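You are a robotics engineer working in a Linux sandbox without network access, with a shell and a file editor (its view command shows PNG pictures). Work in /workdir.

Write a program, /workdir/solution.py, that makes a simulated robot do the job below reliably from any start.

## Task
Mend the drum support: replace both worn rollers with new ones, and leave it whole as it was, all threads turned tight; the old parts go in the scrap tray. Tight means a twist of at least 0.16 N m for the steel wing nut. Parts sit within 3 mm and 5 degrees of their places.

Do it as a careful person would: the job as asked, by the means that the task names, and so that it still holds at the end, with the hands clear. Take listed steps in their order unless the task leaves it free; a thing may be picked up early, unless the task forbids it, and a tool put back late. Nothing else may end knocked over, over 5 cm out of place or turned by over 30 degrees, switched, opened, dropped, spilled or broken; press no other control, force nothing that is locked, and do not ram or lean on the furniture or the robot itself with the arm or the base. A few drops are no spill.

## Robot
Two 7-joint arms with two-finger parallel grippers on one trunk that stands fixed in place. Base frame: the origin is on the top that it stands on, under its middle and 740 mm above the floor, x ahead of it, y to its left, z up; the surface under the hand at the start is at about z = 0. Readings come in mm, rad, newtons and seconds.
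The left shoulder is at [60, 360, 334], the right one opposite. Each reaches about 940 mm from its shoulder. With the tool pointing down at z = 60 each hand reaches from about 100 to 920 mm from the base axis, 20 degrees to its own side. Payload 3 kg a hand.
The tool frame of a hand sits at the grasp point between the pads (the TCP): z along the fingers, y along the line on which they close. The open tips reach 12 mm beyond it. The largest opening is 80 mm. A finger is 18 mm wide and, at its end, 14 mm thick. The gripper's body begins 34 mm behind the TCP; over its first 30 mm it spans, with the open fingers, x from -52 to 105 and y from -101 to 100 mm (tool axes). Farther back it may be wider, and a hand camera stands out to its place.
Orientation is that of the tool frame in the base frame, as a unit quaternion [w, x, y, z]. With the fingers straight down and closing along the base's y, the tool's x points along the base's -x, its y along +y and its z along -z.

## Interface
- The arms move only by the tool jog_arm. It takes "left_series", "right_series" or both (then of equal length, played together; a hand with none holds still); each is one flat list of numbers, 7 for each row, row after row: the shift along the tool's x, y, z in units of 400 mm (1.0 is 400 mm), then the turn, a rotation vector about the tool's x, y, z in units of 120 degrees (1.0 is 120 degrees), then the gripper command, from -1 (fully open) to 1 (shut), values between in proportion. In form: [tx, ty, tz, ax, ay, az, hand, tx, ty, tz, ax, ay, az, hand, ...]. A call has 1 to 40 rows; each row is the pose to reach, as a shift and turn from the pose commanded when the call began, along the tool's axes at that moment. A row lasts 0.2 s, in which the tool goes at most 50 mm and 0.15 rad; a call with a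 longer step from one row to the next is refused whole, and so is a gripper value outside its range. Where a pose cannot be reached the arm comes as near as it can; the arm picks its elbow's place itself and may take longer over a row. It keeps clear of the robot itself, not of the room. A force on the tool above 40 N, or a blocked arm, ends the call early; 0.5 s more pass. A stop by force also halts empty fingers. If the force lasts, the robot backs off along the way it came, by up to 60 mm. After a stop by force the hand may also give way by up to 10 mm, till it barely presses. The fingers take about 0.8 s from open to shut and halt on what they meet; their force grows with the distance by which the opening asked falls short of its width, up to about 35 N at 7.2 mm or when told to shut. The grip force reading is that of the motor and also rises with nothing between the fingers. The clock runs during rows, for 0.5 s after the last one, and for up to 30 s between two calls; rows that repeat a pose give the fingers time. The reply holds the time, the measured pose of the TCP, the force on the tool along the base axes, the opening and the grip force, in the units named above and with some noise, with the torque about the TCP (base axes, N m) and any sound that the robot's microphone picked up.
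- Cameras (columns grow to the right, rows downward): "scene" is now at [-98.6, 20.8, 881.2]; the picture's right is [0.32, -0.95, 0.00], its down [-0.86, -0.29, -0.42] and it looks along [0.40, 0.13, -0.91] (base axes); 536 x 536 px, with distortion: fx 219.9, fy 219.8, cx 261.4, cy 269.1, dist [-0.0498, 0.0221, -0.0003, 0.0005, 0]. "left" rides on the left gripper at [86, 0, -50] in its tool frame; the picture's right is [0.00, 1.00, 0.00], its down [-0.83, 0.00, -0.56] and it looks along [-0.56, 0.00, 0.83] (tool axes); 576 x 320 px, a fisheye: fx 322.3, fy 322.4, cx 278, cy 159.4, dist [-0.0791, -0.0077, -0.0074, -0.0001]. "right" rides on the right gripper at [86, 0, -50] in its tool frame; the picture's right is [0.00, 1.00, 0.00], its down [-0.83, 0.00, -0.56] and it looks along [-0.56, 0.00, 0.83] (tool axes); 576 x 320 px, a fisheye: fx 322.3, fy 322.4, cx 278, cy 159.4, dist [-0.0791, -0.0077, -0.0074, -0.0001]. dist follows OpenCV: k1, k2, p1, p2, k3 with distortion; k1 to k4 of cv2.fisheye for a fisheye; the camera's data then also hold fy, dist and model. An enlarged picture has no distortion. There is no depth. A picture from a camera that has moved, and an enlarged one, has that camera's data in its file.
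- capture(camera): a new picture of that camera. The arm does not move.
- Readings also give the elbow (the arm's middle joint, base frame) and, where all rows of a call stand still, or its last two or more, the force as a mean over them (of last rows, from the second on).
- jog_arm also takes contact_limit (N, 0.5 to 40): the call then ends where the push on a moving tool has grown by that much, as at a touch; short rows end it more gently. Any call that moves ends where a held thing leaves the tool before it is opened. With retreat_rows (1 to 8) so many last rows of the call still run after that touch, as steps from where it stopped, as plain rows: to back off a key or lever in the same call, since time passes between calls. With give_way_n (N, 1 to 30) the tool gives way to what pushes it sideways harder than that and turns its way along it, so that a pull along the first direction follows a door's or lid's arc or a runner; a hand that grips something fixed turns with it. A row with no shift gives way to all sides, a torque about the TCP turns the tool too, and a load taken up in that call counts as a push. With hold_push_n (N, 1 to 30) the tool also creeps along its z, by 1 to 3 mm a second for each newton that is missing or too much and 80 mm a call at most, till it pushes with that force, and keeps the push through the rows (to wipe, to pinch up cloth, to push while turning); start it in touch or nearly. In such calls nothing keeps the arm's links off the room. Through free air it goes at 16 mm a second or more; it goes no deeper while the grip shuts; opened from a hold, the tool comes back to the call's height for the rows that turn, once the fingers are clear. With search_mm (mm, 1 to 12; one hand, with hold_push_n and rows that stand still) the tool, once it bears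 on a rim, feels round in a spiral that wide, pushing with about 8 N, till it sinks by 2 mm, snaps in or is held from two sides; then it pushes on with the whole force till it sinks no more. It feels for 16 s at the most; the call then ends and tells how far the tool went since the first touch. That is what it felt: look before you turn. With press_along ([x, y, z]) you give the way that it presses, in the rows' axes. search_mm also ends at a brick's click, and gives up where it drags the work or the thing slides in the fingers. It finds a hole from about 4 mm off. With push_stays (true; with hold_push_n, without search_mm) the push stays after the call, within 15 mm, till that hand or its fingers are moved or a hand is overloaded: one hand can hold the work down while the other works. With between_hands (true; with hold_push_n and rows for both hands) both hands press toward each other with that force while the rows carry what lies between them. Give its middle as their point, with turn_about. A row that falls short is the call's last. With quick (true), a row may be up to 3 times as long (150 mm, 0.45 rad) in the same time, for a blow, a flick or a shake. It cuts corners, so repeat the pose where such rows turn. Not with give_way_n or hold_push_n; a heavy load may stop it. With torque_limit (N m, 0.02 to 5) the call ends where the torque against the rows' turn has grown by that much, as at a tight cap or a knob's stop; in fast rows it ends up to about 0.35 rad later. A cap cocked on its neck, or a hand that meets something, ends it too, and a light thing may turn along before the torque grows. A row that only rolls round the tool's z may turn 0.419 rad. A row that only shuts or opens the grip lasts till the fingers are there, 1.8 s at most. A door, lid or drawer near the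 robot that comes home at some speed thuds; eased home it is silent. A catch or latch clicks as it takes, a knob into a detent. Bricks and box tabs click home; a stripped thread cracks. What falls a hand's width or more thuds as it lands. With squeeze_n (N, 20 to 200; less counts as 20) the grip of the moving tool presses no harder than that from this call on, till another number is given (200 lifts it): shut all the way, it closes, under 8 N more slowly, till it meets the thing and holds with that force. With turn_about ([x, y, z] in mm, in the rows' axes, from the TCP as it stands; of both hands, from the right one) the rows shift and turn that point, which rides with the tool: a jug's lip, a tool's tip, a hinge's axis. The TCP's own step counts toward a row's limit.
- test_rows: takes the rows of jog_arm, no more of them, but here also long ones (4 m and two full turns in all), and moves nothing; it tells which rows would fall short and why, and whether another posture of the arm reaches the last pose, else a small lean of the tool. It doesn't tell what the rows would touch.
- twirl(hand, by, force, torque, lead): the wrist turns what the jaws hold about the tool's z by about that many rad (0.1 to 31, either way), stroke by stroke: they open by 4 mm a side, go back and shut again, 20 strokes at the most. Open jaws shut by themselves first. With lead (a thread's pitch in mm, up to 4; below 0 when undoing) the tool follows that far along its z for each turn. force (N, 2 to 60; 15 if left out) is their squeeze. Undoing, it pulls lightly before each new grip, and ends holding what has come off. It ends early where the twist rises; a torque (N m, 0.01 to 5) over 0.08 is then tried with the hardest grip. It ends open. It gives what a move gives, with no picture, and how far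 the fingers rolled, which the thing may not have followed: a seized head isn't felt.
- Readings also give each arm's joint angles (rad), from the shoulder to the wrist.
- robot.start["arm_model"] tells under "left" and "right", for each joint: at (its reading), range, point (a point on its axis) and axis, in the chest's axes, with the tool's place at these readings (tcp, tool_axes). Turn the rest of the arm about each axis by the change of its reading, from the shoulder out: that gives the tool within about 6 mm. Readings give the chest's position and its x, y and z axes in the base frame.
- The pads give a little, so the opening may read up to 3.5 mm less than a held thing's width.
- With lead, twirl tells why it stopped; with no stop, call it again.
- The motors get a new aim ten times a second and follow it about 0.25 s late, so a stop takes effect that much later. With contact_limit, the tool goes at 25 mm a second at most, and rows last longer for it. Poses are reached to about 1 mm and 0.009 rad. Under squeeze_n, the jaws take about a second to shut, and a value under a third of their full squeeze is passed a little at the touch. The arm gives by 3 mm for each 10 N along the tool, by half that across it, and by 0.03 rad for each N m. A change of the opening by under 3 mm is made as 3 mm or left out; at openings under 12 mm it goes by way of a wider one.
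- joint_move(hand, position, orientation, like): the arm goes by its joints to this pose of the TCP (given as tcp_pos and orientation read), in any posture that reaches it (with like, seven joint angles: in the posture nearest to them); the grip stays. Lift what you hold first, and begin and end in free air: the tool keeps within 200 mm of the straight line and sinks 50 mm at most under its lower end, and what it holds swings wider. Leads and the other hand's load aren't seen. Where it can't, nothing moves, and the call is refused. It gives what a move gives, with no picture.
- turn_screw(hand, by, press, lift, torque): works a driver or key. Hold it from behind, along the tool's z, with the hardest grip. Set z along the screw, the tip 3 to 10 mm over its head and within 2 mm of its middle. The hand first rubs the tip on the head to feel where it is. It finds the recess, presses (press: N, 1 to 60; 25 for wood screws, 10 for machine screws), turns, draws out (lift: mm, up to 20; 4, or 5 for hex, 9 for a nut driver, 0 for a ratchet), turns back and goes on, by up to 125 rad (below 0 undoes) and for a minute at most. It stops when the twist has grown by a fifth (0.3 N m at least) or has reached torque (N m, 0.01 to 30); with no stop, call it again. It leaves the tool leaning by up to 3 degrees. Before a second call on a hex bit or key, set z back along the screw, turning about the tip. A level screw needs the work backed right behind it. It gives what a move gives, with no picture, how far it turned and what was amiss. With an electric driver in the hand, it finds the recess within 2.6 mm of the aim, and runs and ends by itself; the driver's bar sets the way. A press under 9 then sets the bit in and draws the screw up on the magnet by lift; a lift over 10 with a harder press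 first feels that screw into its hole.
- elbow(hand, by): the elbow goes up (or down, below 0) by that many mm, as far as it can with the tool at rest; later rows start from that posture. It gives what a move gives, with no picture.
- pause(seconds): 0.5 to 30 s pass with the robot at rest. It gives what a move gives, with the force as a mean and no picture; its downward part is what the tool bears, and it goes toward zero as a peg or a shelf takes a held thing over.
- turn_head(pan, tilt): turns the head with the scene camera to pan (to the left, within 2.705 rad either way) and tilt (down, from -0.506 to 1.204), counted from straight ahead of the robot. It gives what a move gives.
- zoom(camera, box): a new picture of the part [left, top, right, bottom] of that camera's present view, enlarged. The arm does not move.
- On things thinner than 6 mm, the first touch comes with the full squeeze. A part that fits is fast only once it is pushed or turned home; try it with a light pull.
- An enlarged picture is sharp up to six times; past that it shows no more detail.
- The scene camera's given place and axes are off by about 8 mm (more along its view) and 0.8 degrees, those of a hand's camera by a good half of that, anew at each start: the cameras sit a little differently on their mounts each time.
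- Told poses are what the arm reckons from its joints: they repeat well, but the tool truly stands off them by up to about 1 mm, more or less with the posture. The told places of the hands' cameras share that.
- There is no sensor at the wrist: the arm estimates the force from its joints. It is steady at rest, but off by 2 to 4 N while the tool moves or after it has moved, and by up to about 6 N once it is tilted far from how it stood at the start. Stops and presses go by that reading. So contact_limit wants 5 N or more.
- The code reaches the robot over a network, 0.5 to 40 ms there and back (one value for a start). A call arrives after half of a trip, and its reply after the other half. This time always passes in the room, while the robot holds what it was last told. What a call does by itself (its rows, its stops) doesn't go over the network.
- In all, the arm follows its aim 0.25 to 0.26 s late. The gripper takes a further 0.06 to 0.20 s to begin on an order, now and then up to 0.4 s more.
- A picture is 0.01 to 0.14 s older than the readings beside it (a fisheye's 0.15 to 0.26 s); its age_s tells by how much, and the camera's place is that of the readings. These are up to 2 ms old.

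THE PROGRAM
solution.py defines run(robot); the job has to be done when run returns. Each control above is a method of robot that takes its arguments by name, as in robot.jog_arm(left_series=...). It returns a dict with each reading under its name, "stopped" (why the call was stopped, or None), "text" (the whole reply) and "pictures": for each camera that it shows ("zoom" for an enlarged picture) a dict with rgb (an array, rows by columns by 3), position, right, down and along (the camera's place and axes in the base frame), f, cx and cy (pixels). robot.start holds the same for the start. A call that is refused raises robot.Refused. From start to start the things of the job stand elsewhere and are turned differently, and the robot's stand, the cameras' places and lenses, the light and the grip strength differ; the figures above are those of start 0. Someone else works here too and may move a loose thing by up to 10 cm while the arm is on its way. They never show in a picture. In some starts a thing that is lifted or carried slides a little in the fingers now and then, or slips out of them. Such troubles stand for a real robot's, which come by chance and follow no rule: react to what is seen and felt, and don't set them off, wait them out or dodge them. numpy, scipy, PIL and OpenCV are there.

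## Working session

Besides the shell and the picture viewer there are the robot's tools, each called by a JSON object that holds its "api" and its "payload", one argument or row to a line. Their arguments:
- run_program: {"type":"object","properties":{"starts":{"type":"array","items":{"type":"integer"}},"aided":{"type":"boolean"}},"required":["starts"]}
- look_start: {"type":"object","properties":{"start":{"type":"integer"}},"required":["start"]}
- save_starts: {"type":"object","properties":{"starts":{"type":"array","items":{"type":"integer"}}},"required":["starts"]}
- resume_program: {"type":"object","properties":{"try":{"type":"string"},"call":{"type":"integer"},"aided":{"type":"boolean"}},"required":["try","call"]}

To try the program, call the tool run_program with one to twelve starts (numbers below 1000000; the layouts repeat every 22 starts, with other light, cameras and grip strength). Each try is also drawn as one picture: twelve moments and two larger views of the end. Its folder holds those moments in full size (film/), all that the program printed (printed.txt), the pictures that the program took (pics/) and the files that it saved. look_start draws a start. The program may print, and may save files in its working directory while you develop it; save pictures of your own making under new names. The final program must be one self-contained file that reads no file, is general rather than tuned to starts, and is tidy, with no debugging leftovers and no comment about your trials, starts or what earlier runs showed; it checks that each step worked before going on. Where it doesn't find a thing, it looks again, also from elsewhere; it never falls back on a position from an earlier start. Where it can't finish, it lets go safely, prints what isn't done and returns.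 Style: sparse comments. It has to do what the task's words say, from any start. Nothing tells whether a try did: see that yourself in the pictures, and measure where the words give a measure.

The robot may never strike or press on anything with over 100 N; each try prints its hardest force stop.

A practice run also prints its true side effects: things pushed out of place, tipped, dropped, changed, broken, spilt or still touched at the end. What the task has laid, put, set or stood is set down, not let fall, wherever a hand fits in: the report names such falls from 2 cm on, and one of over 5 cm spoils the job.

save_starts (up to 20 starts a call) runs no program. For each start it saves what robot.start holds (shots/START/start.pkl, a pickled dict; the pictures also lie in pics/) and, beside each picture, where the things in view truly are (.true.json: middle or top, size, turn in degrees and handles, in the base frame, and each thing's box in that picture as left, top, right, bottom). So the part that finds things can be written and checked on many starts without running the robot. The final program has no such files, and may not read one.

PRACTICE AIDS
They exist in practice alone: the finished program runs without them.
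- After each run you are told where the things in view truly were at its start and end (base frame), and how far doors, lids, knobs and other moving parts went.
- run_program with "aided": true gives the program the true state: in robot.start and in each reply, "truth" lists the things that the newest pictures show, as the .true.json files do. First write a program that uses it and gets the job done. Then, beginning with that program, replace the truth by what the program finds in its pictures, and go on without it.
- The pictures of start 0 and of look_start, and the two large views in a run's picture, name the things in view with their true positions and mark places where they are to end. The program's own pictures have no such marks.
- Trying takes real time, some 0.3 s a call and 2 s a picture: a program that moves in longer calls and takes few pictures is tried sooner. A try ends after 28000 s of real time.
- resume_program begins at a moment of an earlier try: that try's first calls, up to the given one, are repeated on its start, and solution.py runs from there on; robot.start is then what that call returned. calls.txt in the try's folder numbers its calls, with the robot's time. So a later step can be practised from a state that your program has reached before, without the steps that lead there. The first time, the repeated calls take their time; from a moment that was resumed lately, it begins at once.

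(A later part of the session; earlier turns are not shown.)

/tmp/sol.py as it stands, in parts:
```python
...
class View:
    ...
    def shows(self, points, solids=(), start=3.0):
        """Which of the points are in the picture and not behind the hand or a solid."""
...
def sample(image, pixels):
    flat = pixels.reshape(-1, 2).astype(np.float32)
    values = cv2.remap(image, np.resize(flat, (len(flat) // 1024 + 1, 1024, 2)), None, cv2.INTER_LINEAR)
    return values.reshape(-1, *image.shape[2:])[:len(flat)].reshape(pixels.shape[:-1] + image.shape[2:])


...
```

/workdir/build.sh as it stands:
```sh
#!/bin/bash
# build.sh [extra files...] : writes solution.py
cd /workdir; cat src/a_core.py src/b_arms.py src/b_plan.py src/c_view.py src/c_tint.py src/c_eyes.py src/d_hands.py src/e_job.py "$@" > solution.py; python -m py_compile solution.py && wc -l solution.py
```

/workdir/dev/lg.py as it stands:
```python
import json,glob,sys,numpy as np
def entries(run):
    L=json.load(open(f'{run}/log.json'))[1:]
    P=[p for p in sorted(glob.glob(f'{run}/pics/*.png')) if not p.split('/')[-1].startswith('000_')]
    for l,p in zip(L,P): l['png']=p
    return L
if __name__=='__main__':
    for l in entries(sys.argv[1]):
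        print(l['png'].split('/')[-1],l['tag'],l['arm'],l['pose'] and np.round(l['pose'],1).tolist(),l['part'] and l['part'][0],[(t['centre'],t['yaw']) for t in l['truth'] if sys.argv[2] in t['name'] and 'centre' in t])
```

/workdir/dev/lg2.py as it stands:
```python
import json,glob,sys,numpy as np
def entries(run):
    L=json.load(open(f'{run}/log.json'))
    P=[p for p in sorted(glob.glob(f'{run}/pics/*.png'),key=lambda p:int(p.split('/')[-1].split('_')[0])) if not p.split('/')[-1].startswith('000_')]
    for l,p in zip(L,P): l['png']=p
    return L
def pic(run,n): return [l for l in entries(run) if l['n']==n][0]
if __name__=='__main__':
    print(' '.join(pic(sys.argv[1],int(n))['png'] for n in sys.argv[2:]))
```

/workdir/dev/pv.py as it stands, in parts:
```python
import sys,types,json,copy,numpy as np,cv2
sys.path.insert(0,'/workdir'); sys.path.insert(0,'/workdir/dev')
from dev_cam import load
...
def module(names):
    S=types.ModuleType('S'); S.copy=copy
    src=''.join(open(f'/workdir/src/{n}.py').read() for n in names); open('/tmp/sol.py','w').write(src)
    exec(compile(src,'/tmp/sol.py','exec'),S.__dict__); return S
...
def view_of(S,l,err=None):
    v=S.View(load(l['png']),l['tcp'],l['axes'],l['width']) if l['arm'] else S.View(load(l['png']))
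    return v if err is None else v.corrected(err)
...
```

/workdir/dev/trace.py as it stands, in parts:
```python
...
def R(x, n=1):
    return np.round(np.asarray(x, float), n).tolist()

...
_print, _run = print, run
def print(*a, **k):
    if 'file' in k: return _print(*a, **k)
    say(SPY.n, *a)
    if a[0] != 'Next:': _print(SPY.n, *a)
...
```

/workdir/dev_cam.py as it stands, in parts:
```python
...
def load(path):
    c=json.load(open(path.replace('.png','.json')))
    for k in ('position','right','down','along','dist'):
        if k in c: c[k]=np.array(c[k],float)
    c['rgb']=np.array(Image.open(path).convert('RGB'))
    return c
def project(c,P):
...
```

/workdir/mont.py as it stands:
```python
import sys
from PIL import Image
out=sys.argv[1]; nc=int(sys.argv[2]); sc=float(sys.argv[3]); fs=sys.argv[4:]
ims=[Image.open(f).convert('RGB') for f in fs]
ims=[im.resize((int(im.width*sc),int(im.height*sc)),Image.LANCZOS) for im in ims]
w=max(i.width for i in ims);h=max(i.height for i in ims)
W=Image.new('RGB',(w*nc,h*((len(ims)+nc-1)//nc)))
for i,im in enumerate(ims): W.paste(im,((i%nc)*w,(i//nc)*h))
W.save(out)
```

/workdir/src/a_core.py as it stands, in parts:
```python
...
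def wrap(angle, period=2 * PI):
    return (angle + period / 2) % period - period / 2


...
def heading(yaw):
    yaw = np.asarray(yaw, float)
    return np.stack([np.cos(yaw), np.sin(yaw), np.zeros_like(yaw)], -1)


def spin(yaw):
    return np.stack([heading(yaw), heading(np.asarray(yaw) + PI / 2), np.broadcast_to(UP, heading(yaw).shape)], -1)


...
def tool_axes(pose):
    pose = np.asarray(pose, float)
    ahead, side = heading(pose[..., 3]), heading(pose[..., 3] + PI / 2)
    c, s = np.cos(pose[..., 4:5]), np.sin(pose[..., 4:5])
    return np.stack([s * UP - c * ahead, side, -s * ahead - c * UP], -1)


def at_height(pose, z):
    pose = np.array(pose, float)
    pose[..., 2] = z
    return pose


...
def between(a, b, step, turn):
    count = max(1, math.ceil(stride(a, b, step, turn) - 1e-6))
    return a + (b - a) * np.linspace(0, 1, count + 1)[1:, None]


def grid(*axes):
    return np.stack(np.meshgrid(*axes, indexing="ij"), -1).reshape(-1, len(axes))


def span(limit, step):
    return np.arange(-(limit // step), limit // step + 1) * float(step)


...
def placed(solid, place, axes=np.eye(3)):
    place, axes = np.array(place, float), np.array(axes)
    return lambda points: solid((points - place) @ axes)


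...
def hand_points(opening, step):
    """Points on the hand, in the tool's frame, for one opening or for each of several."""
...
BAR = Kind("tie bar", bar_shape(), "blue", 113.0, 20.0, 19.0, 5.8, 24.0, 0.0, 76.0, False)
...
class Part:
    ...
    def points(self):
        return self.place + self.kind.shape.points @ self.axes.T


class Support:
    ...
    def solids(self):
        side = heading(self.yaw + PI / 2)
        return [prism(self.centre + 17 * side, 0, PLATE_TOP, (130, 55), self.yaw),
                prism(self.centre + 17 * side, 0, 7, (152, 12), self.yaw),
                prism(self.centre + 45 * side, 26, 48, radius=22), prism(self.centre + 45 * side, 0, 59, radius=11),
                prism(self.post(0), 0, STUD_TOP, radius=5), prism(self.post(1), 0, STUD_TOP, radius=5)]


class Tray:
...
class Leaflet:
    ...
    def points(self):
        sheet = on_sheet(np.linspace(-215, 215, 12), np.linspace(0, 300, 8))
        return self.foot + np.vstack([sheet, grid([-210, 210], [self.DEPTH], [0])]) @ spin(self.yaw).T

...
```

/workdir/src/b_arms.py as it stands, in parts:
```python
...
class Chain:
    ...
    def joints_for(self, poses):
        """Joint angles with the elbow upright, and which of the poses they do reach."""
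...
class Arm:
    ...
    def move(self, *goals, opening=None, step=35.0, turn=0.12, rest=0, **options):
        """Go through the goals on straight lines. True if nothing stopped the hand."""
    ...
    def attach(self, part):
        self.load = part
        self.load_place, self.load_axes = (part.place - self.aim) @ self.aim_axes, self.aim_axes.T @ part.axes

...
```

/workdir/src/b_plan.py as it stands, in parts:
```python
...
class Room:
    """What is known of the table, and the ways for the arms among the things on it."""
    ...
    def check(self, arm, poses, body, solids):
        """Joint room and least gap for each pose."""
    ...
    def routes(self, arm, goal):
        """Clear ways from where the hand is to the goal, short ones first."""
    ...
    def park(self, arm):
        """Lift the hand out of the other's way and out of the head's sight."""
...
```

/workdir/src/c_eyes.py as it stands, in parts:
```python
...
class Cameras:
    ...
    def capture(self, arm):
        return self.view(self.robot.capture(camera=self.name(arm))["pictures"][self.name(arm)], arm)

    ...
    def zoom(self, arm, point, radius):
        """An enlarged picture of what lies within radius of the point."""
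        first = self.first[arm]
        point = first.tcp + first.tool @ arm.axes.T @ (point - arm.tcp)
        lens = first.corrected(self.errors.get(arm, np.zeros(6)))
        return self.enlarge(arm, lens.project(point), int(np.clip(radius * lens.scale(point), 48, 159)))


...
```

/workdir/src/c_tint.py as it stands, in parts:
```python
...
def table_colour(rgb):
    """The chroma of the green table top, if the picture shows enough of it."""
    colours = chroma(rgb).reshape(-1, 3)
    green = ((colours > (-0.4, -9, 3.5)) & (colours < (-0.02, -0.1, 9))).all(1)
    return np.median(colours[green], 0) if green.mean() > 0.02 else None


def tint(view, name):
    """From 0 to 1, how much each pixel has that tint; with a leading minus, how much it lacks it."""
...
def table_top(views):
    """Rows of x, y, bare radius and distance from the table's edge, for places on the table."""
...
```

View /tmp/a.png

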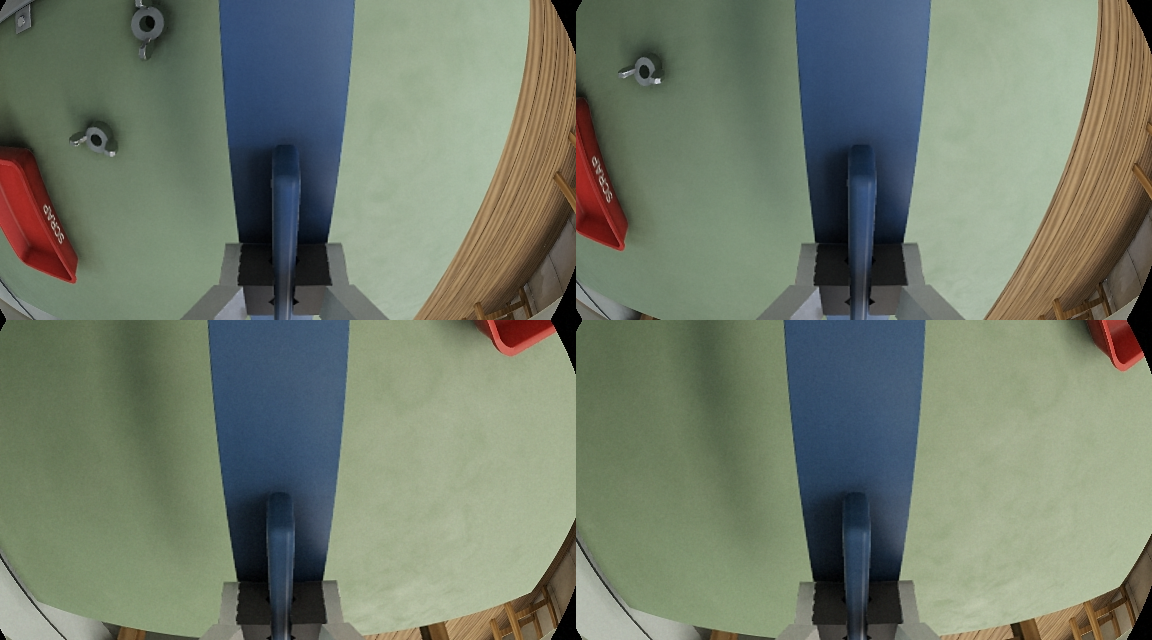

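```bash
cd /workdir && cat dev/dev_cam.py 2>/dev/null || cat dev_cam.py; cat > /tmp/t1.py <<'E'
import sys; sys.path.insert(0,'/workdir/dev')
import pv,numpy as np,cv2
from lg2 import pic
S=pv.module('a_core b_arms b_plan c_view c_tint'.split())
for run,n in (('runs/022_start1',196),('runs/022_start4',198)):
    l=pic(run,n); v=pv.view_of(S,l,np.array(l['error'])); v.table=S.table_colour(v.rgb)
    ax=np.array(l['axes']); tcp=np.array(l['tcp']); print(tcp,ax.round(2))
    yaw=np.arctan2(ax[1,1],ax[0,1])-np.pi/2
    bar=S.placed(S.BAR.shape.solid,tcp-19*S.UP,S.spin(yaw))
    P=tcp*(1,1,0)+np.vstack([S.BAR.shape.points@S.spin(yaw).T*(1,1,0),S.grid(S.span(36,6),S.span(36,6),[0])])
    seen=v.shows(P,[lambda p:bar(p)-4]); t=S.sample(S.tint(v,'table'),v.project(P))
    print(seen.sum(),(t[seen]<0.3).sum(), v.position)
    print(P[seen][:10]-tcp, v.project(P[seen][:10]))
E
python /tmp/t1.py
```

```text
import numpy as np, cv2, json, pickle
from PIL import Image
def load(path):
    c=json.load(open(path.replace('.png','.json')))
    for k in ('position','right','down','along','dist'):
        if k in c: c[k]=np.array(c[k],float)
    c['rgb']=np.array(Image.open(path).convert('RGB'))
    return c
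def project(c,P):
    d=np.asarray(P,float)-c['position']
    z=d@c['along']; x=d@c['right']; y=d@c['down']
    m=c.get('model')
    if m=='fisheye':
        r=np.hypot(x,y)+1e-9; t=np.arctan2(r,z); k=c['dist']; t2=t*t
        s=t*(1+t2*(k[0]+t2*(k[1]+t2*(k[2]+t2*k[3]))))/r
        a,b=x*s,y*s
    else:
        a,b=x/z,y/z
        if m=='radial':
            k=c['dist']; r2=a*a+b*b; g=1+r2*(k[0]+r2*(k[1]+r2*k[4]))
            a,b=a*g+2*k[2]*a*b+k[3]*(r2+2*a*a), b*g+k[2]*(r2+2*b*b)+2*k[3]*a*b
    return np.stack([c['cx']+c['f']*a,c['cy']+c.get('fy',c['f'])*b],-1)
def topview(c,x0,x1,y0,y1,z,res):
    X,Y=np.meshgrid(np.arange(x1,x0,-res),np.arange(y1,y0,-res),indexing='ij')
    uv=project(c,np.stack([X,Y,np.full(X.shape,z)],-1)).astype(np.float32)
    return cv2.remap(c['rgb'],uv[...,0],uv[...,1],cv2.INTER_LINEAR)
[376.6 480.3 134.6] [[-0.71 -0.71 -0.  ]
 [-0.71  0.71 -0.  ]
 [ 0.    0.   -1.  ]]
1 0 [321.09621705 423.15950109 186.52486946]
[[  36.   -36.  -134.6]] [[201.41102532  98.56036096]]
[712.3 463.9 135.2] [[-0.71 -0.71  0.  ]
 [-0.71  0.71 -0.  ]
 [ 0.   -0.   -1.  ]]
1 0 [650.69571619 403.27653634 184.1926357 ]
[[ -36.    36.  -135.2]] [[355.24951067 107.48395741]]
```

```bash
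cd /workdir && python mont.py /tmp/b.png 2 1 $(python dev/lg2.py runs/022_start6 316 318) runs/022_start6/film/07_680s.png runs/022_start6/film/09_995s.png; grep -n "stop" runs/022_start6/trace.txt | cut -c1-250 | head; python - <<'E'
import sys; sys.path.insert(0,'/workdir/dev')
from lg2 import *
for n in (316,318,353): 
    l=pic('runs/022_start6',n); print(l['arm'],np.round(l['tcp'],1),np.round(l['axes'],2).tolist(),l['width'])
E
```

```text
111:  stop 428 stopped in row 10 (left hand): the force on the tool passed its limit at 40 N (the readings are from after the stop); the commanded pose is now the me
124:  stop 464 stopped in row 10 (left hand): the force on the tool passed its limit at 40 N (the readings are from after the stop); the commanded pose is now the me
137:  stop 500 stopped in row 10 (left hand): the force on the tool passed its limit at 40 N (the readings are from after the stop); the commanded pose is now the me
150:  stop 536 stopped in row 10 (left hand): the force on the tool passed its limit at 40 N (the readings are from after the stop); the commanded pose is now the me
164:  stop 573 stopped in row 10 (left hand): the force on the tool passed its limit at 40 N (the readings are from after the stop); the commanded pose is now the me
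203:  stop 682 stopped in row 10 (left hand): the force on the tool passed its limit at 40 N (the readings are from after the stop); the commanded pose is now the me
216:  stop 718 stopped in row 10 (left hand): the force on the tool passed its limit at 40 N (the readings are from after the stop); the commanded pose is now the me
229:  stop 755 stopped in row 10 (left hand): the force on the tool passed its limit at 40 N (the readings are from after the stop); the commanded pose is now the me
left [215.8 215.6 134.6] [[-0.28, 0.93, -0.22], [0.74, 0.36, 0.57], [0.62, -0.0, -0.79]] 73.8
left [217.7 216.3  61.7] [[-0.28, 0.93, -0.22], [0.74, 0.36, 0.57], [0.61, -0.0, -0.79]] 73.8
left [217.  216.2  62.2] [[-0.28, 0.93, -0.22], [0.74, 0.36, 0.57], [0.61, -0.0, -0.79]] 73.8
```

View /tmp/b.png

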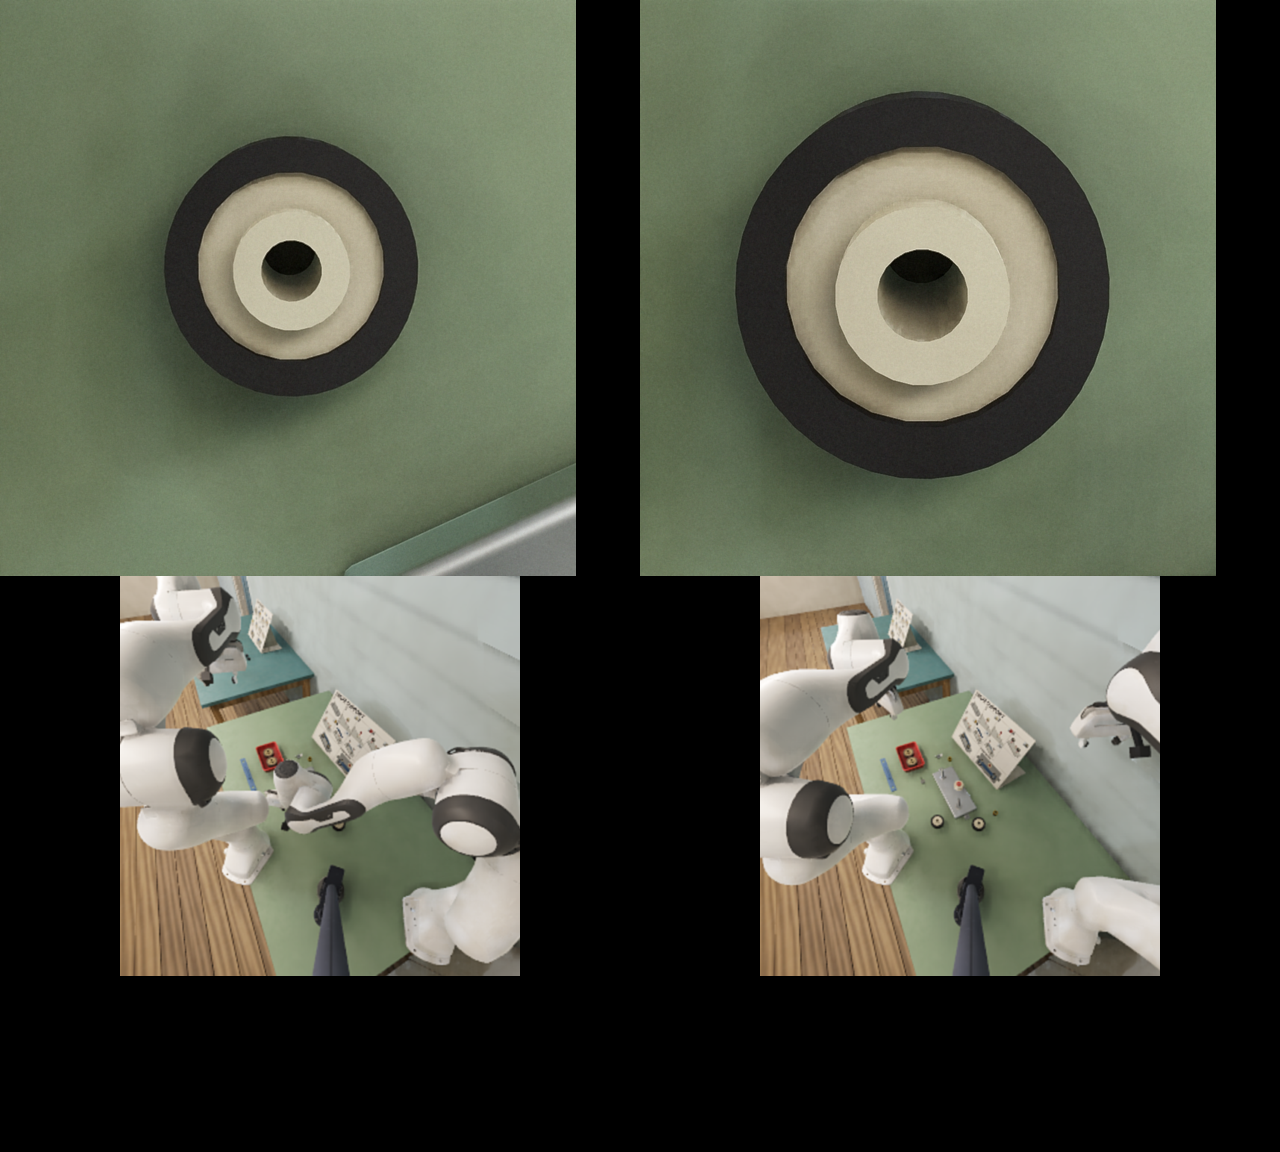

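```bash
cd /workdir && cat > dev/e13.py <<'E'
def experiment(robot):
    arm = Arm(robot, 'left')
    def show(r): 
        F, T = np.array(r['left_force']), np.array(r['left_wrist_torque'])
        _print(R(arm.tcp), R(F), R(T, 2), R(arm.joints, 2), r['left_elbow'], (r['stopped'] or '')[:60]); return F, T
    F0, T0 = show(robot.pause(seconds=0.5))
    for z in (40, 34, 31, 29, 28, 27, 26, 25, 24):
        arm.move(at_height(arm.pose, z), step=3, rest=2)
        F, T = show(robot.pause(seconds=0.5))
        if np.linalg.norm(F - F0) > 12: break
    F, T = (F - F0) @ arm.axes, (T - T0) @ arm.axes * 1000
    _print('tool axes: F', R(F), 'point', R(np.cross(F, T) / (F @ F)))
    robot.capture(camera='scene'); robot.zoom(camera='scene', box=[150, 200, 350, 400]); robot.capture(camera='right')
E
./build.sh dev/trace.py dev/e13.py
```

```text
2149 solution.py
```

{"api": "resume_program", "payload": {
  "try": "022_start6",
  "call": 318
}}

```text
start 6: the program ran to its end; ended at 538 s after 22 calls; force stops 0; side effects: none; picture: runs/023_start6/film.png
truly, at the start (base frame, mm): new roller middle [264.0, 42.0, 15.0], turned 163.0 degrees; spacer sleeve middle [442.0, 279.0, 67.0], turned -135.0 degrees; new roller middle [215.0, 218.0, 15.0], turned -165.0 degrees; spacer sleeve middle [315.0, 152.0, 67.0], turned -135.0 degrees; tie bar middle [378.0, 216.0, 86.0], turned -135.0 degrees; idler pulley middle [410.0, 184.0, 37.0], turned -135.0 degrees; steel wing nut middle [442.0, 279.0, 92.0], turned -135.0 degrees; steel wing nut middle [315.0, 152.0, 92.0], turned -135.0 degrees; pulley clip middle [410.0, 184.0, 52.0], turned -135.0 degrees; worn roller middle [442.0, 279.0, 43.0], turned -135.0 degrees; worn roller middle [315.0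, 152.0, 43.0], turned -135.0 degrees; drum scrap top [504.0, 491.0, 4.0], turned -138.0 degrees; drum support leaflet middle [674.0, 110.0, 133.0], turned -129.0 degrees; scrap tray middle [504.0, 491.0, 18.0], turned -138.0 degrees
truly, at the end (base frame, mm): new roller middle [264.0, 42.0, 15.0], turned 163.0 degrees; spacer sleeve middle [567.0, 287.0, 9.0], turned -165.0 degrees; new roller middle [215.0, 218.0, 15.0], turned -165.0 degrees; spacer sleeve middle [342.0, -16.0, 9.0], turned -173.0 degrees; tie bar middle [376.0, 560.0, 10.0], turned -135.0 degrees; idler pulley middle [410.0, 184.0, 37.0], turned -135.0 degrees; steel wing nut middle [568.0, 351.0, 11.0], turned 133.0 degrees; steel wing nut middle [392.0, 368.0, 11.0], turned -128.0 degrees; pulley clip middle [410.0, 184.0, 52.0], turned -135.0 degrees; worn roller middle [478.0, 467.0, 19.0], turned -145.0 degrees; worn roller middle [527.0, 511.0, 19.0], turned 8.0 degrees; drum scrap top [504.0, 491.0, 4.0], turned -138.0 degrees; scrap tray middle [504.0, 491.0, 18.0], turned -138.0 degrees
[217.8, 216.4, 61.8] [0.3, 0.9, 0.6] [-0.05, 0.01, -0.06] [0.75, 0.09, 0.1, 2.86, -0.29, 0.84, -0.08] [134.9, 277.9, 640.9] 
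[218.2, 216.7, 40.4] [0.3, -1.1, 2.3] [0.02, -0.18, -0.1] [0.75, 0.18, 0.09, 2.84, -0.34, 0.78, -0.03] [156.0, 260.1, 630.1] 
[218.3, 216.6, 33.9] [-0.3, 0.0, 1.1] [-0.06, -0.11, -0.13] [0.75, 0.21, 0.09, 2.84, -0.35, 0.76, -0.02] [162.2, 255.1, 626.1] 
[218.2, 216.7, 30.8] [0.8, 0.5, 1.5] [-0.13, -0.01, -0.04] [0.81, 0.22, 0.04, 2.83, -0.34, 0.74, -0.03] [162.0, 249.0, 623.9] 
[218.2, 216.5, 29.2] [0.1, -0.6, 1.5] [-0.04, -0.07, -0.05] [0.81, 0.23, 0.04, 2.83, -0.35, 0.73, -0.02] [163.2, 247.8, 623.1] 
[218.4, 216.4, 28.2] [0.4, -0.1, 3.2] [-0.09, -0.1, 0.03] [0.81, 0.23, 0.03, 2.83, -0.35, 0.73, -0.02] [163.2, 247.8, 623.1] 
[218.5, 216.2, 27.8] [-0.4, 0.5, 4.7] [-0.22, -0.24, -0.01] [0.81, 0.23, 0.03, 2.84, -0.35, 0.72, -0.01] [163.2, 247.8, 623.1] 
[217.9, 216.7, 26.7] [-1.1, 0.4, 4.9] [-0.19, -0.46, -0.03] [0.81, 0.23, 0.03, 2.84, -0.36, 0.71, -0.01] [163.9, 247.0, 622.0] 
[217.9, 216.5, 26.5] [-0.3, 0.0, 5.9] [-0.18, -0.43, -0.01] [0.81, 0.23, 0.03, 2.84, -0.36, 0.71, -0.01] [163.9, 247.0, 622.0] 
[218.1, 216.4, 25.9] [-1.0, 0.8, 8.1] [-0.48, -0.67, -0.05] [0.81, 0.24, 0.03, 2.84, -0.36, 0.7, -0.0] [163.9, 247.0, 622.0] 
tool axes: F [4.8, -1.1, -5.8] point [-58.7, 62.3, -60.8]
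```

```bash
cd /workdir; for s in 1 2 3 4 5 6; do echo "=== $s"; sed -n '1,40p' runs/022_start$s/trace.txt | awk '/calibrate/{exit} {print}' | sed 's/  locate//' | tr '\n' ';' | cut -c1-1100; echo; done; sed -n '110,200p' runs/022_start5/trace.txt | cut -c1-150; for s in 2 3; do grep -E "held|whole|tight|torque|lower .* -?[2-9][.]|lower .* [0-9][0-9][.]|NOT" runs/022_start$s/trace.txt | cut -c1-110; done
```

```text
=== 1
 blue 0.9 [344.0, 171.0] 225; red 0.92 [651.0, 340.0] 40;  tray 0 False 0.17 [650.8, 340.4] 40.4; -table 0.93 [511.0, 65.0] 222; black 0.73 [256.0, -71.0] 0; black 0.72 [268.0, 293.0] 0; blue 0.93 [346.0, 171.0] 223; red 0.95 [649.0, 339.0] 41;  tray 9 True 0.48 [651.5, 341.7] 40.0; -table 0.94 [517.0, 69.0] 221; black 1.0 [256.0, -72.0] 0; black 1.0 [268.0, 293.0] 0; blue 0.89 [349.0, 180.0] 224; blue 0.93 [349.0, 181.0] 223; red 0.94 [656.0, 353.0] 41;  tray 12 True 0.58 [656.9, 354.5] 40.2; -table 0.96 [512.0, 72.0] 222; black 1.0 [271.0, 304.0] 0; black 1.0 [258.0, -63.0] 0;

=== 2
 blue 0.89 [345.0, 189.0] 225; red 0.93 [555.0, 381.0] 58;  tray 0 False 0.19 [555.2, 380.7] 58.1; -table 0.92 [520.0, 125.0] 227; black 0.78 [289.0, -57.0] 0; black 0.71 [161.0, -40.0] 0; blue 0.93 [348.0, 189.0] 223; red 0.96 [555.0, 380.0] 59;  tray 9 True 0.61 [557.7, 382.2] 58.3; -table 0.95 [521.0, 124.0] 226; black 1.0 [161.0, -43.0] 0; black 1.0 [288.0, -59.0] 0; blue 0.85 [343.0, 181.0] 223; blue 0.93 [342.0, 180.0] 223; red 0.99 [547.0, 368.0] 59;  tray 12 True 0.41 [549.6, 371.7] 58.3; -table 0.96 [515.0, 116.0] 226; black 1.0 [283.0, -66.0] 0; black 1.0 [156.0, -49.0] 0;

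=== 3
 blue 0.89 [347.0, 181.0] 225; red 0.91 [590.0, 432.0] 42;  tray 0 False 0.16 [589.6, 432.2] 41.9; -table 0.92 [536.0, 30.0] 226; black 0.75 [236.0, -93.0] 0; black 0.74 [446.0, 52.0] 0; blue 0.93 [351.0, 181.0] 224; red 0.93 [587.0, 432.0] 42;  tray 9 True 0.5 [600.1, 443.9] 41.7; -table 0.96 [533.0, 26.0] 227; black 1.0 [446.0, 51.0] 0; black 1.0 [236.0, -95.0] 0; blue 0.87 [345.0, 176.0] 223; blue 0.93 [344.0, 176.0] 224; red 0.94 [591.0, 436.0] 42;  tray 12 True 0.68 [590.7, 436.5] 41.6; -table 0.96 [526.0, 21.0] 226; black 1.0 [439.0, 47.0] 0; black 1.0 [230.0, -99.0] 0;

=== 4
 blue 0.9 [342.0, 232.0] 226; red 0.94 [459.0, 457.0] 78;  tray 0 False 0.18 [459.3, 456.6] 78.2; -table 0.95 [433.0, 52.0] 221; black 0.81 [155.0, 219.0] 0; black 0.75 [140.0, 22.0] 0; blue 0.93 [346.0, 234.0] 224; red 0.98 [458.0, 453.0] 79;  tray 9 True 0.53 [461.1, 455.9] 77.9; -table 0.98 [431.0, 50.0] 221; black 1.0 [139.0, 20.0] 0; black 1.0 [156.0, 219.0] 0; blue 0.88 [380.0, 211.0] 225; blue 0.93 [382.0, 211.0] 223; red 0.96 [499.0, 430.0] 78;  tray 12 True 0.5 [501.8, 432.8] 77.9; -table 0.95 [467.0, 23.0] 221; black 1.0 [167.0, -1.0] 0; black 1.0 [187.0, 198.0] 0;

=== 5
 blue 0.91 [345.0, 164.0] 224; red 0.97 [575.0, 401.0] 52;  tray 0 False 0.15 [575.3, 401.4] 51.5; -table 0.96 [474.0, 45.0] 227; black 0.77 [176.0, 234.0] 0; black 0.78 [142.0, -24.0] 0; blue 0.93 [345.0, 163.0] 223; red 0.99 [576.0, 401.0] 52;  tray 9 True 0.36 [583.2, 398.9] 50.9; -table 0.98 [475.0, 45.0] 226; black 1.0 [178.0, 235.0] 0; black 1.0 [142.0, -26.0] 0; blue 0.89 [346.0, 178.0] 224; blue 0.93 [347.0, 178.0] 223; red 0.97 [580.0, 422.0] 52;  tray 12 False 0.35 [579.8, 421.7] 52.3; -table 0.98 [476.0, 60.0] 226; black 1.0 [178.0, 250.0] 0; black 1.0 [143.0, -13.0] 0;

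=== 6
 blue 0.9 [370.0, 202.0] 224; red 0.94 [493.0, 466.0] 44;  tray 0 False 0.18 [492.8, 466.3] 43.9; -table 0.93 [594.0, 153.0] 231; black 0.84 [256.0, 31.0] 0; black 0.87 [210.0, 207.0] 0; blue 0.93 [373.0, 202.0] 223; red 0.97 [494.0, 467.0] 42;  tray 9 False 0.34 [494.1, 467.0] 42.1; -table 0.95 [593.0, 150.0] 230; black 1.0 [256.0, 31.0] 0; black 1.0 [210.0, 207.0] 0; blue 0.94 [374.0, 208.0] 222; red 1.0 [494.0, 476.0] 42;  tray 16 True 0.36 [497.0, 471.3] 41.4; -table 1.0 [593.0, 152.0] 230; black 1.0 [256.0, 31.0] 0; black 1.0 [217.0, 220.0] 0; blue 0.89 [376.0, 218.0] 224; blue 0.94 [378.0, 215.0] 223; red 0.98 [494.0, 484.0] 43;  tray 22 True 0.57 [500.1, 485.4] 41.8; -table 1.0 [600.0, 165.0] 231; black 1.0 [267.0, 44.0] 0; black 1.0 [214.0, 219.0] 0;

  search 430 clock: 653.4 left_tcp_pos: [281.6, 117.8, 51.0] left_orientation: [-0.313, -0.291, 0.899, -0.099] left_force: [-0.1, 0.2, -1.1] left_mean
  lower 432 0.4
435 Next: fit the sleeve
  spot 439 True 0.69 0.98 [454.6, 448.8, 9.0] tilt 0 err [-0.4, 1.8, 0.0] true tilt 0
  spot 441 True 0.76 0.94 [454.5, 448.6, 9.0] tilt 0 err [-0.5, 1.6, 0.0] true tilt 0
  closed 444 left [454.48, 448.57, 15.0, -0.29, 0.0] 18.9
  stop 445 stopped in row 7 (left hand): the held thing left the tool; the commanded pose is now the measured one
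445 Setback: the sleeve slipped out of the left hand
446 Next: find the sleeve
  examine 457 3 [483.0, 453.0, 10.0] credit 0.9 [477.0, 455.0, 9.0] tilt 91
  examine 457 3 [472.0, 443.0, 10.0] credit 0.9 [477.0, 455.0, 9.0] tilt 88
  examine 457 3 [467.0, 459.0, 10.0] credit 0.9 [477.0, 455.0, 9.0] tilt 89
  examine 457 3 [483.0, 469.0, 10.0] credit 0.89 [477.0, 455.0, 9.0] tilt 91
  examine 469 3 [477.0, 455.0, 9.0] credit 1.85 [477.0, 455.0, 10.0] tilt 90
  inspect 469 True [477.2, 454.6, 9.8] tilt 90 err [-0.8, 1.6, -0.2] true tilt 90 post None
469 Next: stand the sleeve on the table
  closed 475 left [476.8, 455.87, 16.36, -1.25, -0.35] 17.8
  lower 483 1.4
  examine 499 3 [184.0, -64.0, 10.0] credit 1.94 [183.0, -63.0, 10.0] tilt 90
  inspect 499 True [182.9, -63.2, 9.9] tilt 90 err [-0.1, 1.8, -0.1] true tilt 90 post None
499 Next: stand the sleeve on the table
  closed 505 left [183.8, -64.18, 16.36, -3.96, -0.35] 18.7
  stop 512 stopped in row 5 (left hand): the held thing left the tool; the commanded pose is now the measured one
512 Setback: the sleeve slipped out of the left hand
513 Next: find the sleeve
  examine 524 3 [179.0, -75.0, 10.0] credit 1.12 [182.0, -70.0, 9.0] tilt 2
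  examine 524 3 [173.0, -59.0, 10.0] credit 1.11 [181.0, -70.0, 9.0] tilt 2
  examine 524 3 [195.0, -80.0, 10.0] credit 1.11 [182.0, -70.0, 9.0] tilt 2
  examine 536 3 [182.0, -70.0, 9.0] credit 2.02 [182.0, -70.0, 9.0] tilt 0
  inspect 536 True [181.6, -70.1, 9.0] tilt 0 err [-0.4, 1.9, 0.0] true tilt 180 post None
536 Next: fit the sleeve
  spot 540 True 0.71 0.92 [181.7, -70.1, 9.0] tilt 0 err [-0.3, 1.9, 0.0] true tilt 180
  spot 542 True 0.76 0.98 [181.5, -70.5, 9.0] tilt 0 err [-0.5, 1.5, 0.0] true tilt 180
  closed 545 left [181.5, -70.51, 15.0, -4.21, 0.0] 18.9
  held 550 0.61 [0.0, 0.1, 0.7] [406.3, 245.7, 130.1] tilt 0 err [-1.7, 0.7, 0.1] true tilt 179
  lower 554 23.5
  stop 555 stopped in row 3 (left hand): it sank and bears again, or is held from two sides; the commanded pose is now the measured one
  search 555 clock: 831.8 left_tcp_pos: [405.3, 245.2, 73.0] left_orientation: [0.002, 0.978, -0.21, 0.006] left_force: [0.1, -0.8, 0.0] left_mean for
  lower 557 0.6
560 Next: fit the sleeve
  spot 563 True 0.75 0.98 [439.2, 336.2, 9.0] tilt 0 err [-0.8, 1.2, 0.0] true tilt 0
  spot 565 True 0.78 0.98 [439.1, 336.3, 9.0] tilt 0 err [-0.9, 1.3, 0.0] true tilt 0
  closed 568 left [439.12, 336.25, 15.0, -2.77, 0.0] 18.9
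  held 572 0.61 [-0.4, 0.1, -0.0] [279.3, 118.5, 129.1] tilt 0 err [0.3, -0.5, 0.1] true tilt 1
  lower 576 2.2
579 Next: fit the tie bar
  spot 583 True 0.68 0.88 [738.8, 391.0, 10.0] tilt 0 err [-0.2, 1.0, 0.0] true tilt 0
  spot 585 True 0.72 0.97 [738.8, 390.9, 10.0] tilt 0 err [-0.2, 0.9, 0.0] true tilt 0
  closed 588 left [738.84, 390.86, 19.0, -2.37, 0.0] 5.8
  held 592 0.5 [-0.4, 0.1, -4.1] [343.0, 182.3, 122.1] tilt 0 err [0.0, 0.3, -0.9] true tilt 0
  lower 594 0.2
597 Next: fit the wing nut
  spot 601 True 0.52 0.87 [392.6, 386.2, 11.0] tilt 0 err [-0.4, 1.2, -0.0] true tilt 0
  spot 603 True 0.56 0.63 [392.7, 386.1, 11.0] tilt 0 err [-0.3, 1.1, -0.0] true tilt 0
  closed 606 left [392.71, 386.09, 14.5, -2.38, 0.0] 19.5
  held 611 0.54 [1.0, 0.1, 0.7] [406.8, 246.6, 132.0] tilt 0 err [-0.2, 0.6, -0.0] true tilt 1
  lower 613 1.0
  stop 661 stopped in row 3 (left hand): the torque grew by the amount asked; the commanded pose is now the measured one
  torque [0.05, -0.2, -0.2] [0.18, -0.12, 0.0]
  tight at 664 80.99
664 Next: fit the wing nut
  spot 667 True 0.55 0.76 [375.6, 481.9, 11.0] tilt 0 err [-0.4, 0.9, -0.0] true tilt 0
  spot 669 True 0.61 0.57 [375.4, 482.0, 11.0] tilt 0 err [-0.6, 1.0, -0.0] true tilt 0
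  closed 672 left [375.44, 481.96, 14.5, 1.68, 0.0] 19.5
  held 676 0.48 [-0.4, 0.1, -0.5] [278.8, 118.3, 131.0] tilt 0 err [0.8, 0.3, -0.0] true tilt 0
  lower 680 0.1
  stop 728 stopped in row 5 (left hand): the torque grew by the amount asked; the commanded pose is now the measured one
  torque [0.1, 0.11, 0.19] [0.22, 0.08, 0.07]
  tight at 731 80.97
731 Next: check the work
  whole 738 True 0.45 0.85
  tray 742 True 0.58 [582.4, 433.7] 51.2
  spot 743 True 0.74 0.88 [560.4, 407.4, 19.0] tilt 0 err [-0.6, 1.4, 0.0] true tilt 0
  spot 744 True 0.75 0.93 [601.5, 457.3, 19.0] tilt 0 err [-0.5, 1.3, 0.0] true tilt 0
744 The drum support is mended.
  lower 115 2.6
  held 283 0.65 [0.1, -0.3, 0.5] [538.7, 344.0, 127.5] tilt 0 err [-1.3, 1.0, -0.5] true tilt 0
  held 301 0.58 [-0.1, 0.1, -0.3] [573.1, 399.7, 126.5] tilt 0 err [0.1, 0.7, 0.5] true tilt 0
  held 319 0.67 [-2.1, -0.0, 0.1] [406.1, 243.3, 126.9] tilt 0 err [0.1, 0.3, -0.1] true tilt 0
  held 336 0.66 [-2.0, 0.3, 0.1] [279.1, 115.7, 126.9] tilt 0 err [1.1, -1.3, 0.9] true tilt 0
  held 353 0.69 [-0.0, 0.0, 0.2] [406.5, 243.3, 129.1] tilt 0 err [-0.5, -1.7, 0.1] true tilt 0
  held 372 0.59 [-0.1, 0.2, -0.4] [278.9, 116.1, 128.6] tilt 0 err [0.9, 0.1, -0.4] true tilt 0
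  held 390 0.56 [-0.1, 0.0, 0.1] [342.8, 179.5, 126.1] tilt 0 err [-1.2, -0.5, -0.9] true tilt 0
  held 409 0.57 [-0.4, -0.1, -0.6] [406.3, 242.7, 130.7] tilt 0 err [0.3, -1.3, -0.3] true tilt 0
  stop 459 stopped in row 11 (left hand): the torque grew by the amount asked; the commanded pose is now the m
  torque [-0.08, 0.0, 0.0] [-0.09, -0.09, 0.02]
  tight at 462 80.72
  held 474 0.48 [1.0, 0.1, -0.6] [278.7, 114.8, 130.6] tilt 0 err [-0.3, -1.2, -0.4] true tilt 0
  stop 524 stopped in row 19 (left hand): the torque grew by the amount asked; the commanded pose is now the m
  torque [0.04, -0.09, -0.11] [-0.02, -0.12, 0.05]
  tight at 527 80.72
  whole 533 True 0.51 0.87
  held 277 0.64 [-0.4, -0.2, -0.3] [569.1, 415.5, 126.6] tilt 0 err [1.1, 0.5, 0.6] true tilt 0
  held 296 0.64 [0.0, 0.0, 0.3] [617.8, 458.1, 127.2] tilt 0 err [-0.2, 0.1, 0.2] true tilt 0
  held 313 0.65 [-1.9, -0.0, 0.2] [408.3, 243.8, 127.2] tilt 0 err [0.3, -0.2, 0.2] true tilt 0
  lower 317 52.4
  stop 318 stopped in row 3 (left hand): it sank and bears again, or is held from two sides; the commanded pos
  held 336 0.72 [-0.6, -0.2, 0.4] [282.0, 117.5, 127.5] tilt 0 err [1.0, -0.5, 0.5] true tilt 0
  held 357 0.69 [0.2, 0.1, 0.7] [408.4, 243.8, 129.8] tilt 0 err [1.4, 0.8, -0.2] true tilt 0
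  held 378 0.67 [-0.1, 0.0, 0.2] [280.9, 116.7, 129.2] tilt 0 err [0.9, -1.3, 0.2] true tilt 1
  lower 382 21.5
  stop 383 stopped in row 3 (left hand): it sank and bears again, or is held from two sides; the commanded pos
  held 402 0.55 [0.3, -0.2, 0.2] [344.2, 179.6, 126.2] tilt 0 err [0.2, 0.6, 0.2] true tilt 0
  held 423 0.51 [0.5, 0.1, 0.3] [408.4, 244.1, 131.9] tilt 0 err [0.4, 1.1, -0.1] true tilt 0
  lower 427 6.7
  stop 428 stopped in row 3 (left hand): it sank and bears again, or is held from two sides; the commanded pos
  stop 478 stopped in row 7 (left hand): the torque grew by the amount asked; the commanded pose is now the me
  torque [-0.24, 0.09, 0.08] [0.02, 0.34, -0.09]
  tight at 481 80.87
  held 493 0.43 [-0.2, 0.1, 0.2] [281.1, 116.7, 131.8] tilt 0 err [0.1, -1.3, -1.2] true tilt 0
  lower 497 6.4
  stop 498 stopped in row 3 (left hand): it sank and bears again, or is held from two sides; the commanded pos
  stop 548 stopped in row 20 (left hand): the torque grew by the amount asked; the commanded pose is now the m
  torque [-0.03, 0.07, 0.1] [0.01, 0.33, -0.07]
  tight at 551 80.67
  whole 557 True 0.53 0.87
```

```bash
cd /workdir && python - <<'E'
import sys; sys.path.insert(0,'/workdir/dev')
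from lg2 import *
last=None
for l in entries('runs/022_start1'):
    t=[x for x in l['truth'] if 'scrap' in x['name']]
    p=t and (t[0].get('centre') or t[0].get('top'))
    if p and (last is None or np.linalg.norm(np.array(p[:2])-last[:2])>3): print(l['n'],l['png'],np.round(l['tcp']) if l['tcp'] else None,p); last=np.array(p)
print([(l['n'],np.round(l['tcp']).tolist()) for l in entries('runs/022_start1')[-8:]])
E
tail -32 runs/022_start1/calls.txt | tr '\n' ';'; tail -14 runs/022_start1/trace.txt | cut -c1-200
```

```text
5 runs/022_start1/pics/006_scene.png None [654.0, 355.0, 4.0]
754 runs/022_start1/pics/806_left.png [696. 544. 136.] [637.0, 536.0, 4.0]
760 runs/022_start1/pics/813_left.png [570. 636. 134.] [523.0, 597.0, 4.0]
[(740, [520.0, 624.0, 135.0]), (744, [488.0, 480.0, 136.0]), (747, [600.0, 608.0, 134.0]), (750, [280.0, -320.0, 135.0]), (754, [696.0, 544.0, 136.0]), (757, [726.0, 516.0, 138.0]), (760, [570.0, 636.0, 134.0]), (763, [648.0, 592.0, 134.0])]
740 816.5 s capture;741 817.8 s elbow;742 817.9 s test_rows;743 819.8 s jog_arm;744 819.8 s capture;745 819.9 s test_rows;746 821.8 s jog_arm;747 821.9 s capture;748 822.4 s test_rows;749 829.2 s jog_arm;750 829.2 s capture;751 830.3 s elbow;752 830.8 s test_rows;753 837.6 s jog_arm;754 837.6 s capture;755 837.7 s test_rows;756 839.0 s jog_arm;757 839.1 s capture;758 839.2 s test_rows;759 841.3 s jog_arm;760 841.3 s capture;761 841.4 s test_rows;762 842.9 s jog_arm;763 843.0 s capture;764 843.1 s test_rows;765 844.8 s jog_arm;766 845.6 s jog_arm;767 846.6 s jog_arm;768 847.7 s jog_arm;769 848.4 s jog_arm;770 848.5 s test_rows;771 852.2 s jog_arm;  NOT BARE 729
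  NOT BARE 732
  NOT BARE 736
  NOT BARE 740
  NOT BARE 744
  NOT BARE 747
  NOT BARE 750
  NOT BARE 754
  NOT BARE 757
  NOT BARE 760
  NOT BARE 763
  stop 765 stopped in row 7 (left hand): the force on the tool passed its limit at 53 N (the readings are from after the stop); the commanded pose is now the mea
  lower 766 117.0
  stop 767 stopped in row 1 (left hand): the force on the tool passed its limit at 40 N (the readings are from after the stop); the commanded pose is now the mea
```

View /workdir/runs/022_start1/film.png

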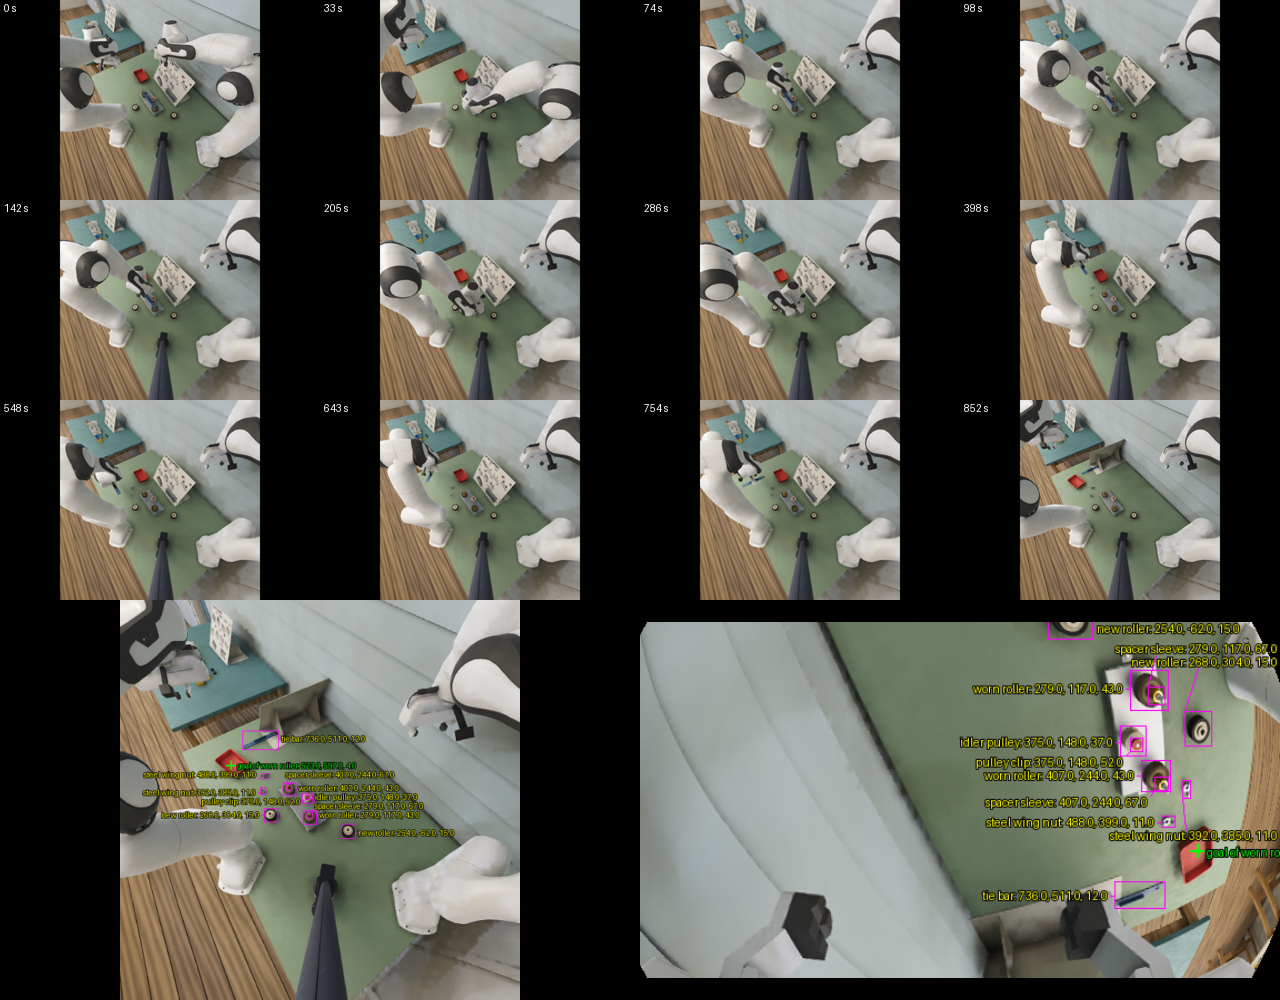

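```bash
cd /workdir && cat > /tmp/t2.py <<'E'
import sys,pickle,types; sys.path.insert(0,'/workdir/dev')
import pv,numpy as np,cv2,glob
from lg2 import pic,entries
S=pv.module('a_core b_arms b_plan c_view c_tint'.split())
st=pickle.load(open('shots/1/start.pkl','rb'))
robot=types.SimpleNamespace(start=st)
L,Rr=S.Arm(robot,'left'),S.Arm(robot,'right'); room=S.Room([L,Rr])
vs=[pv.view_of(S,l) for l in entries('runs/022_start1')[:5]]
for v in vs: v.table=S.table_colour(vs[0].rgb)
room.ground=S.table_top(vs); room.support=S.Support((344,181),np.radians(224)); room.tray=S.Tray((649,353),np.radians(40))
room.leaflet=S.Leaflet(np.array([505,72,0.])-5*S.heading(np.radians(222+90)),np.radians(222))
def fake(arm,poses,opening=None):
    arm.pose=poses[0]; arm.joints=arm.chain.joints_for(poses[:1])[0][0]; print('park',poses[0])
room.travel=fake; room.park(Rr)
def pose(n):
    l=pic('runs/022_start1',n); ax=np.array(l['axes']); return np.array([*l['tcp'],S.wrap(np.arctan2(ax[1,1],ax[0,1])-np.pi/2),0])
a,b=pose(750),pose(754); print(a,b)
body=np.vstack([S.hand_points(0,30),(S.BAR.shape.points-19*S.UP)*(-1,1,-1)])
print('ends, things only',room.check(L,np.array([a,b]),body,room.solids())); print('ends, with other arm',room.check(L,np.array([a,b]),body,room.solids()+Rr.solids()))
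P=S.between(a,b,40,.2); print('straight',room.check(L,P,body,room.solids())[1].round())
L.pose=a; L.opening=0; L.load=S.Part(S.BAR,a[:3]-19*S.UP,a[3]); L.aim=a[:3]; L.aim_axes=S.tool_axes(a); L.attach(L.load)
for _,g in zip(range(4),room.routes(L,b)):
    stops=[a,*g]; P=np.vstack([S.between(p,q,40,.2) for p,q in zip(stops,stops[1:])])
    print(np.round(g[0],1),room.check(L,P,body,room.solids())[1].min().round())
E
python /tmp/t2.py
```

```text
park [ 4.08000000e+02 -2.24000000e+02  5.00000000e+02  3.72554258e-01
  0.00000000e+00]
[ 280.4        -320.1         134.9          -0.81451242    0.        ] [696.         543.9        136.4         -0.81188386   0.        ]
ends, things only (array([0.6471064 , 0.91688925]), array([ 53.85047732, 100.        ]))
ends, with other arm (array([0.6471064 , 0.91688925]), array([-38.29179162, 100.        ]))
straight [ 41.  33.  -4. -21.  -8. -29. -66. -71. -63. -49. -36. -23.  -9.   4.
  18.  31.  44.  58.  71.  82.  82.  82.  86. 100.]
[297.3  31.6 175.5  -0.5   0. ] 3.0
[471.  395.9 149.1  -0.9   0. ] -34.0
[431.3 362.5 134.9  -0.7   0. ] -35.0
[391.  307.8 202.1  -0.8   0. ] -17.0
```

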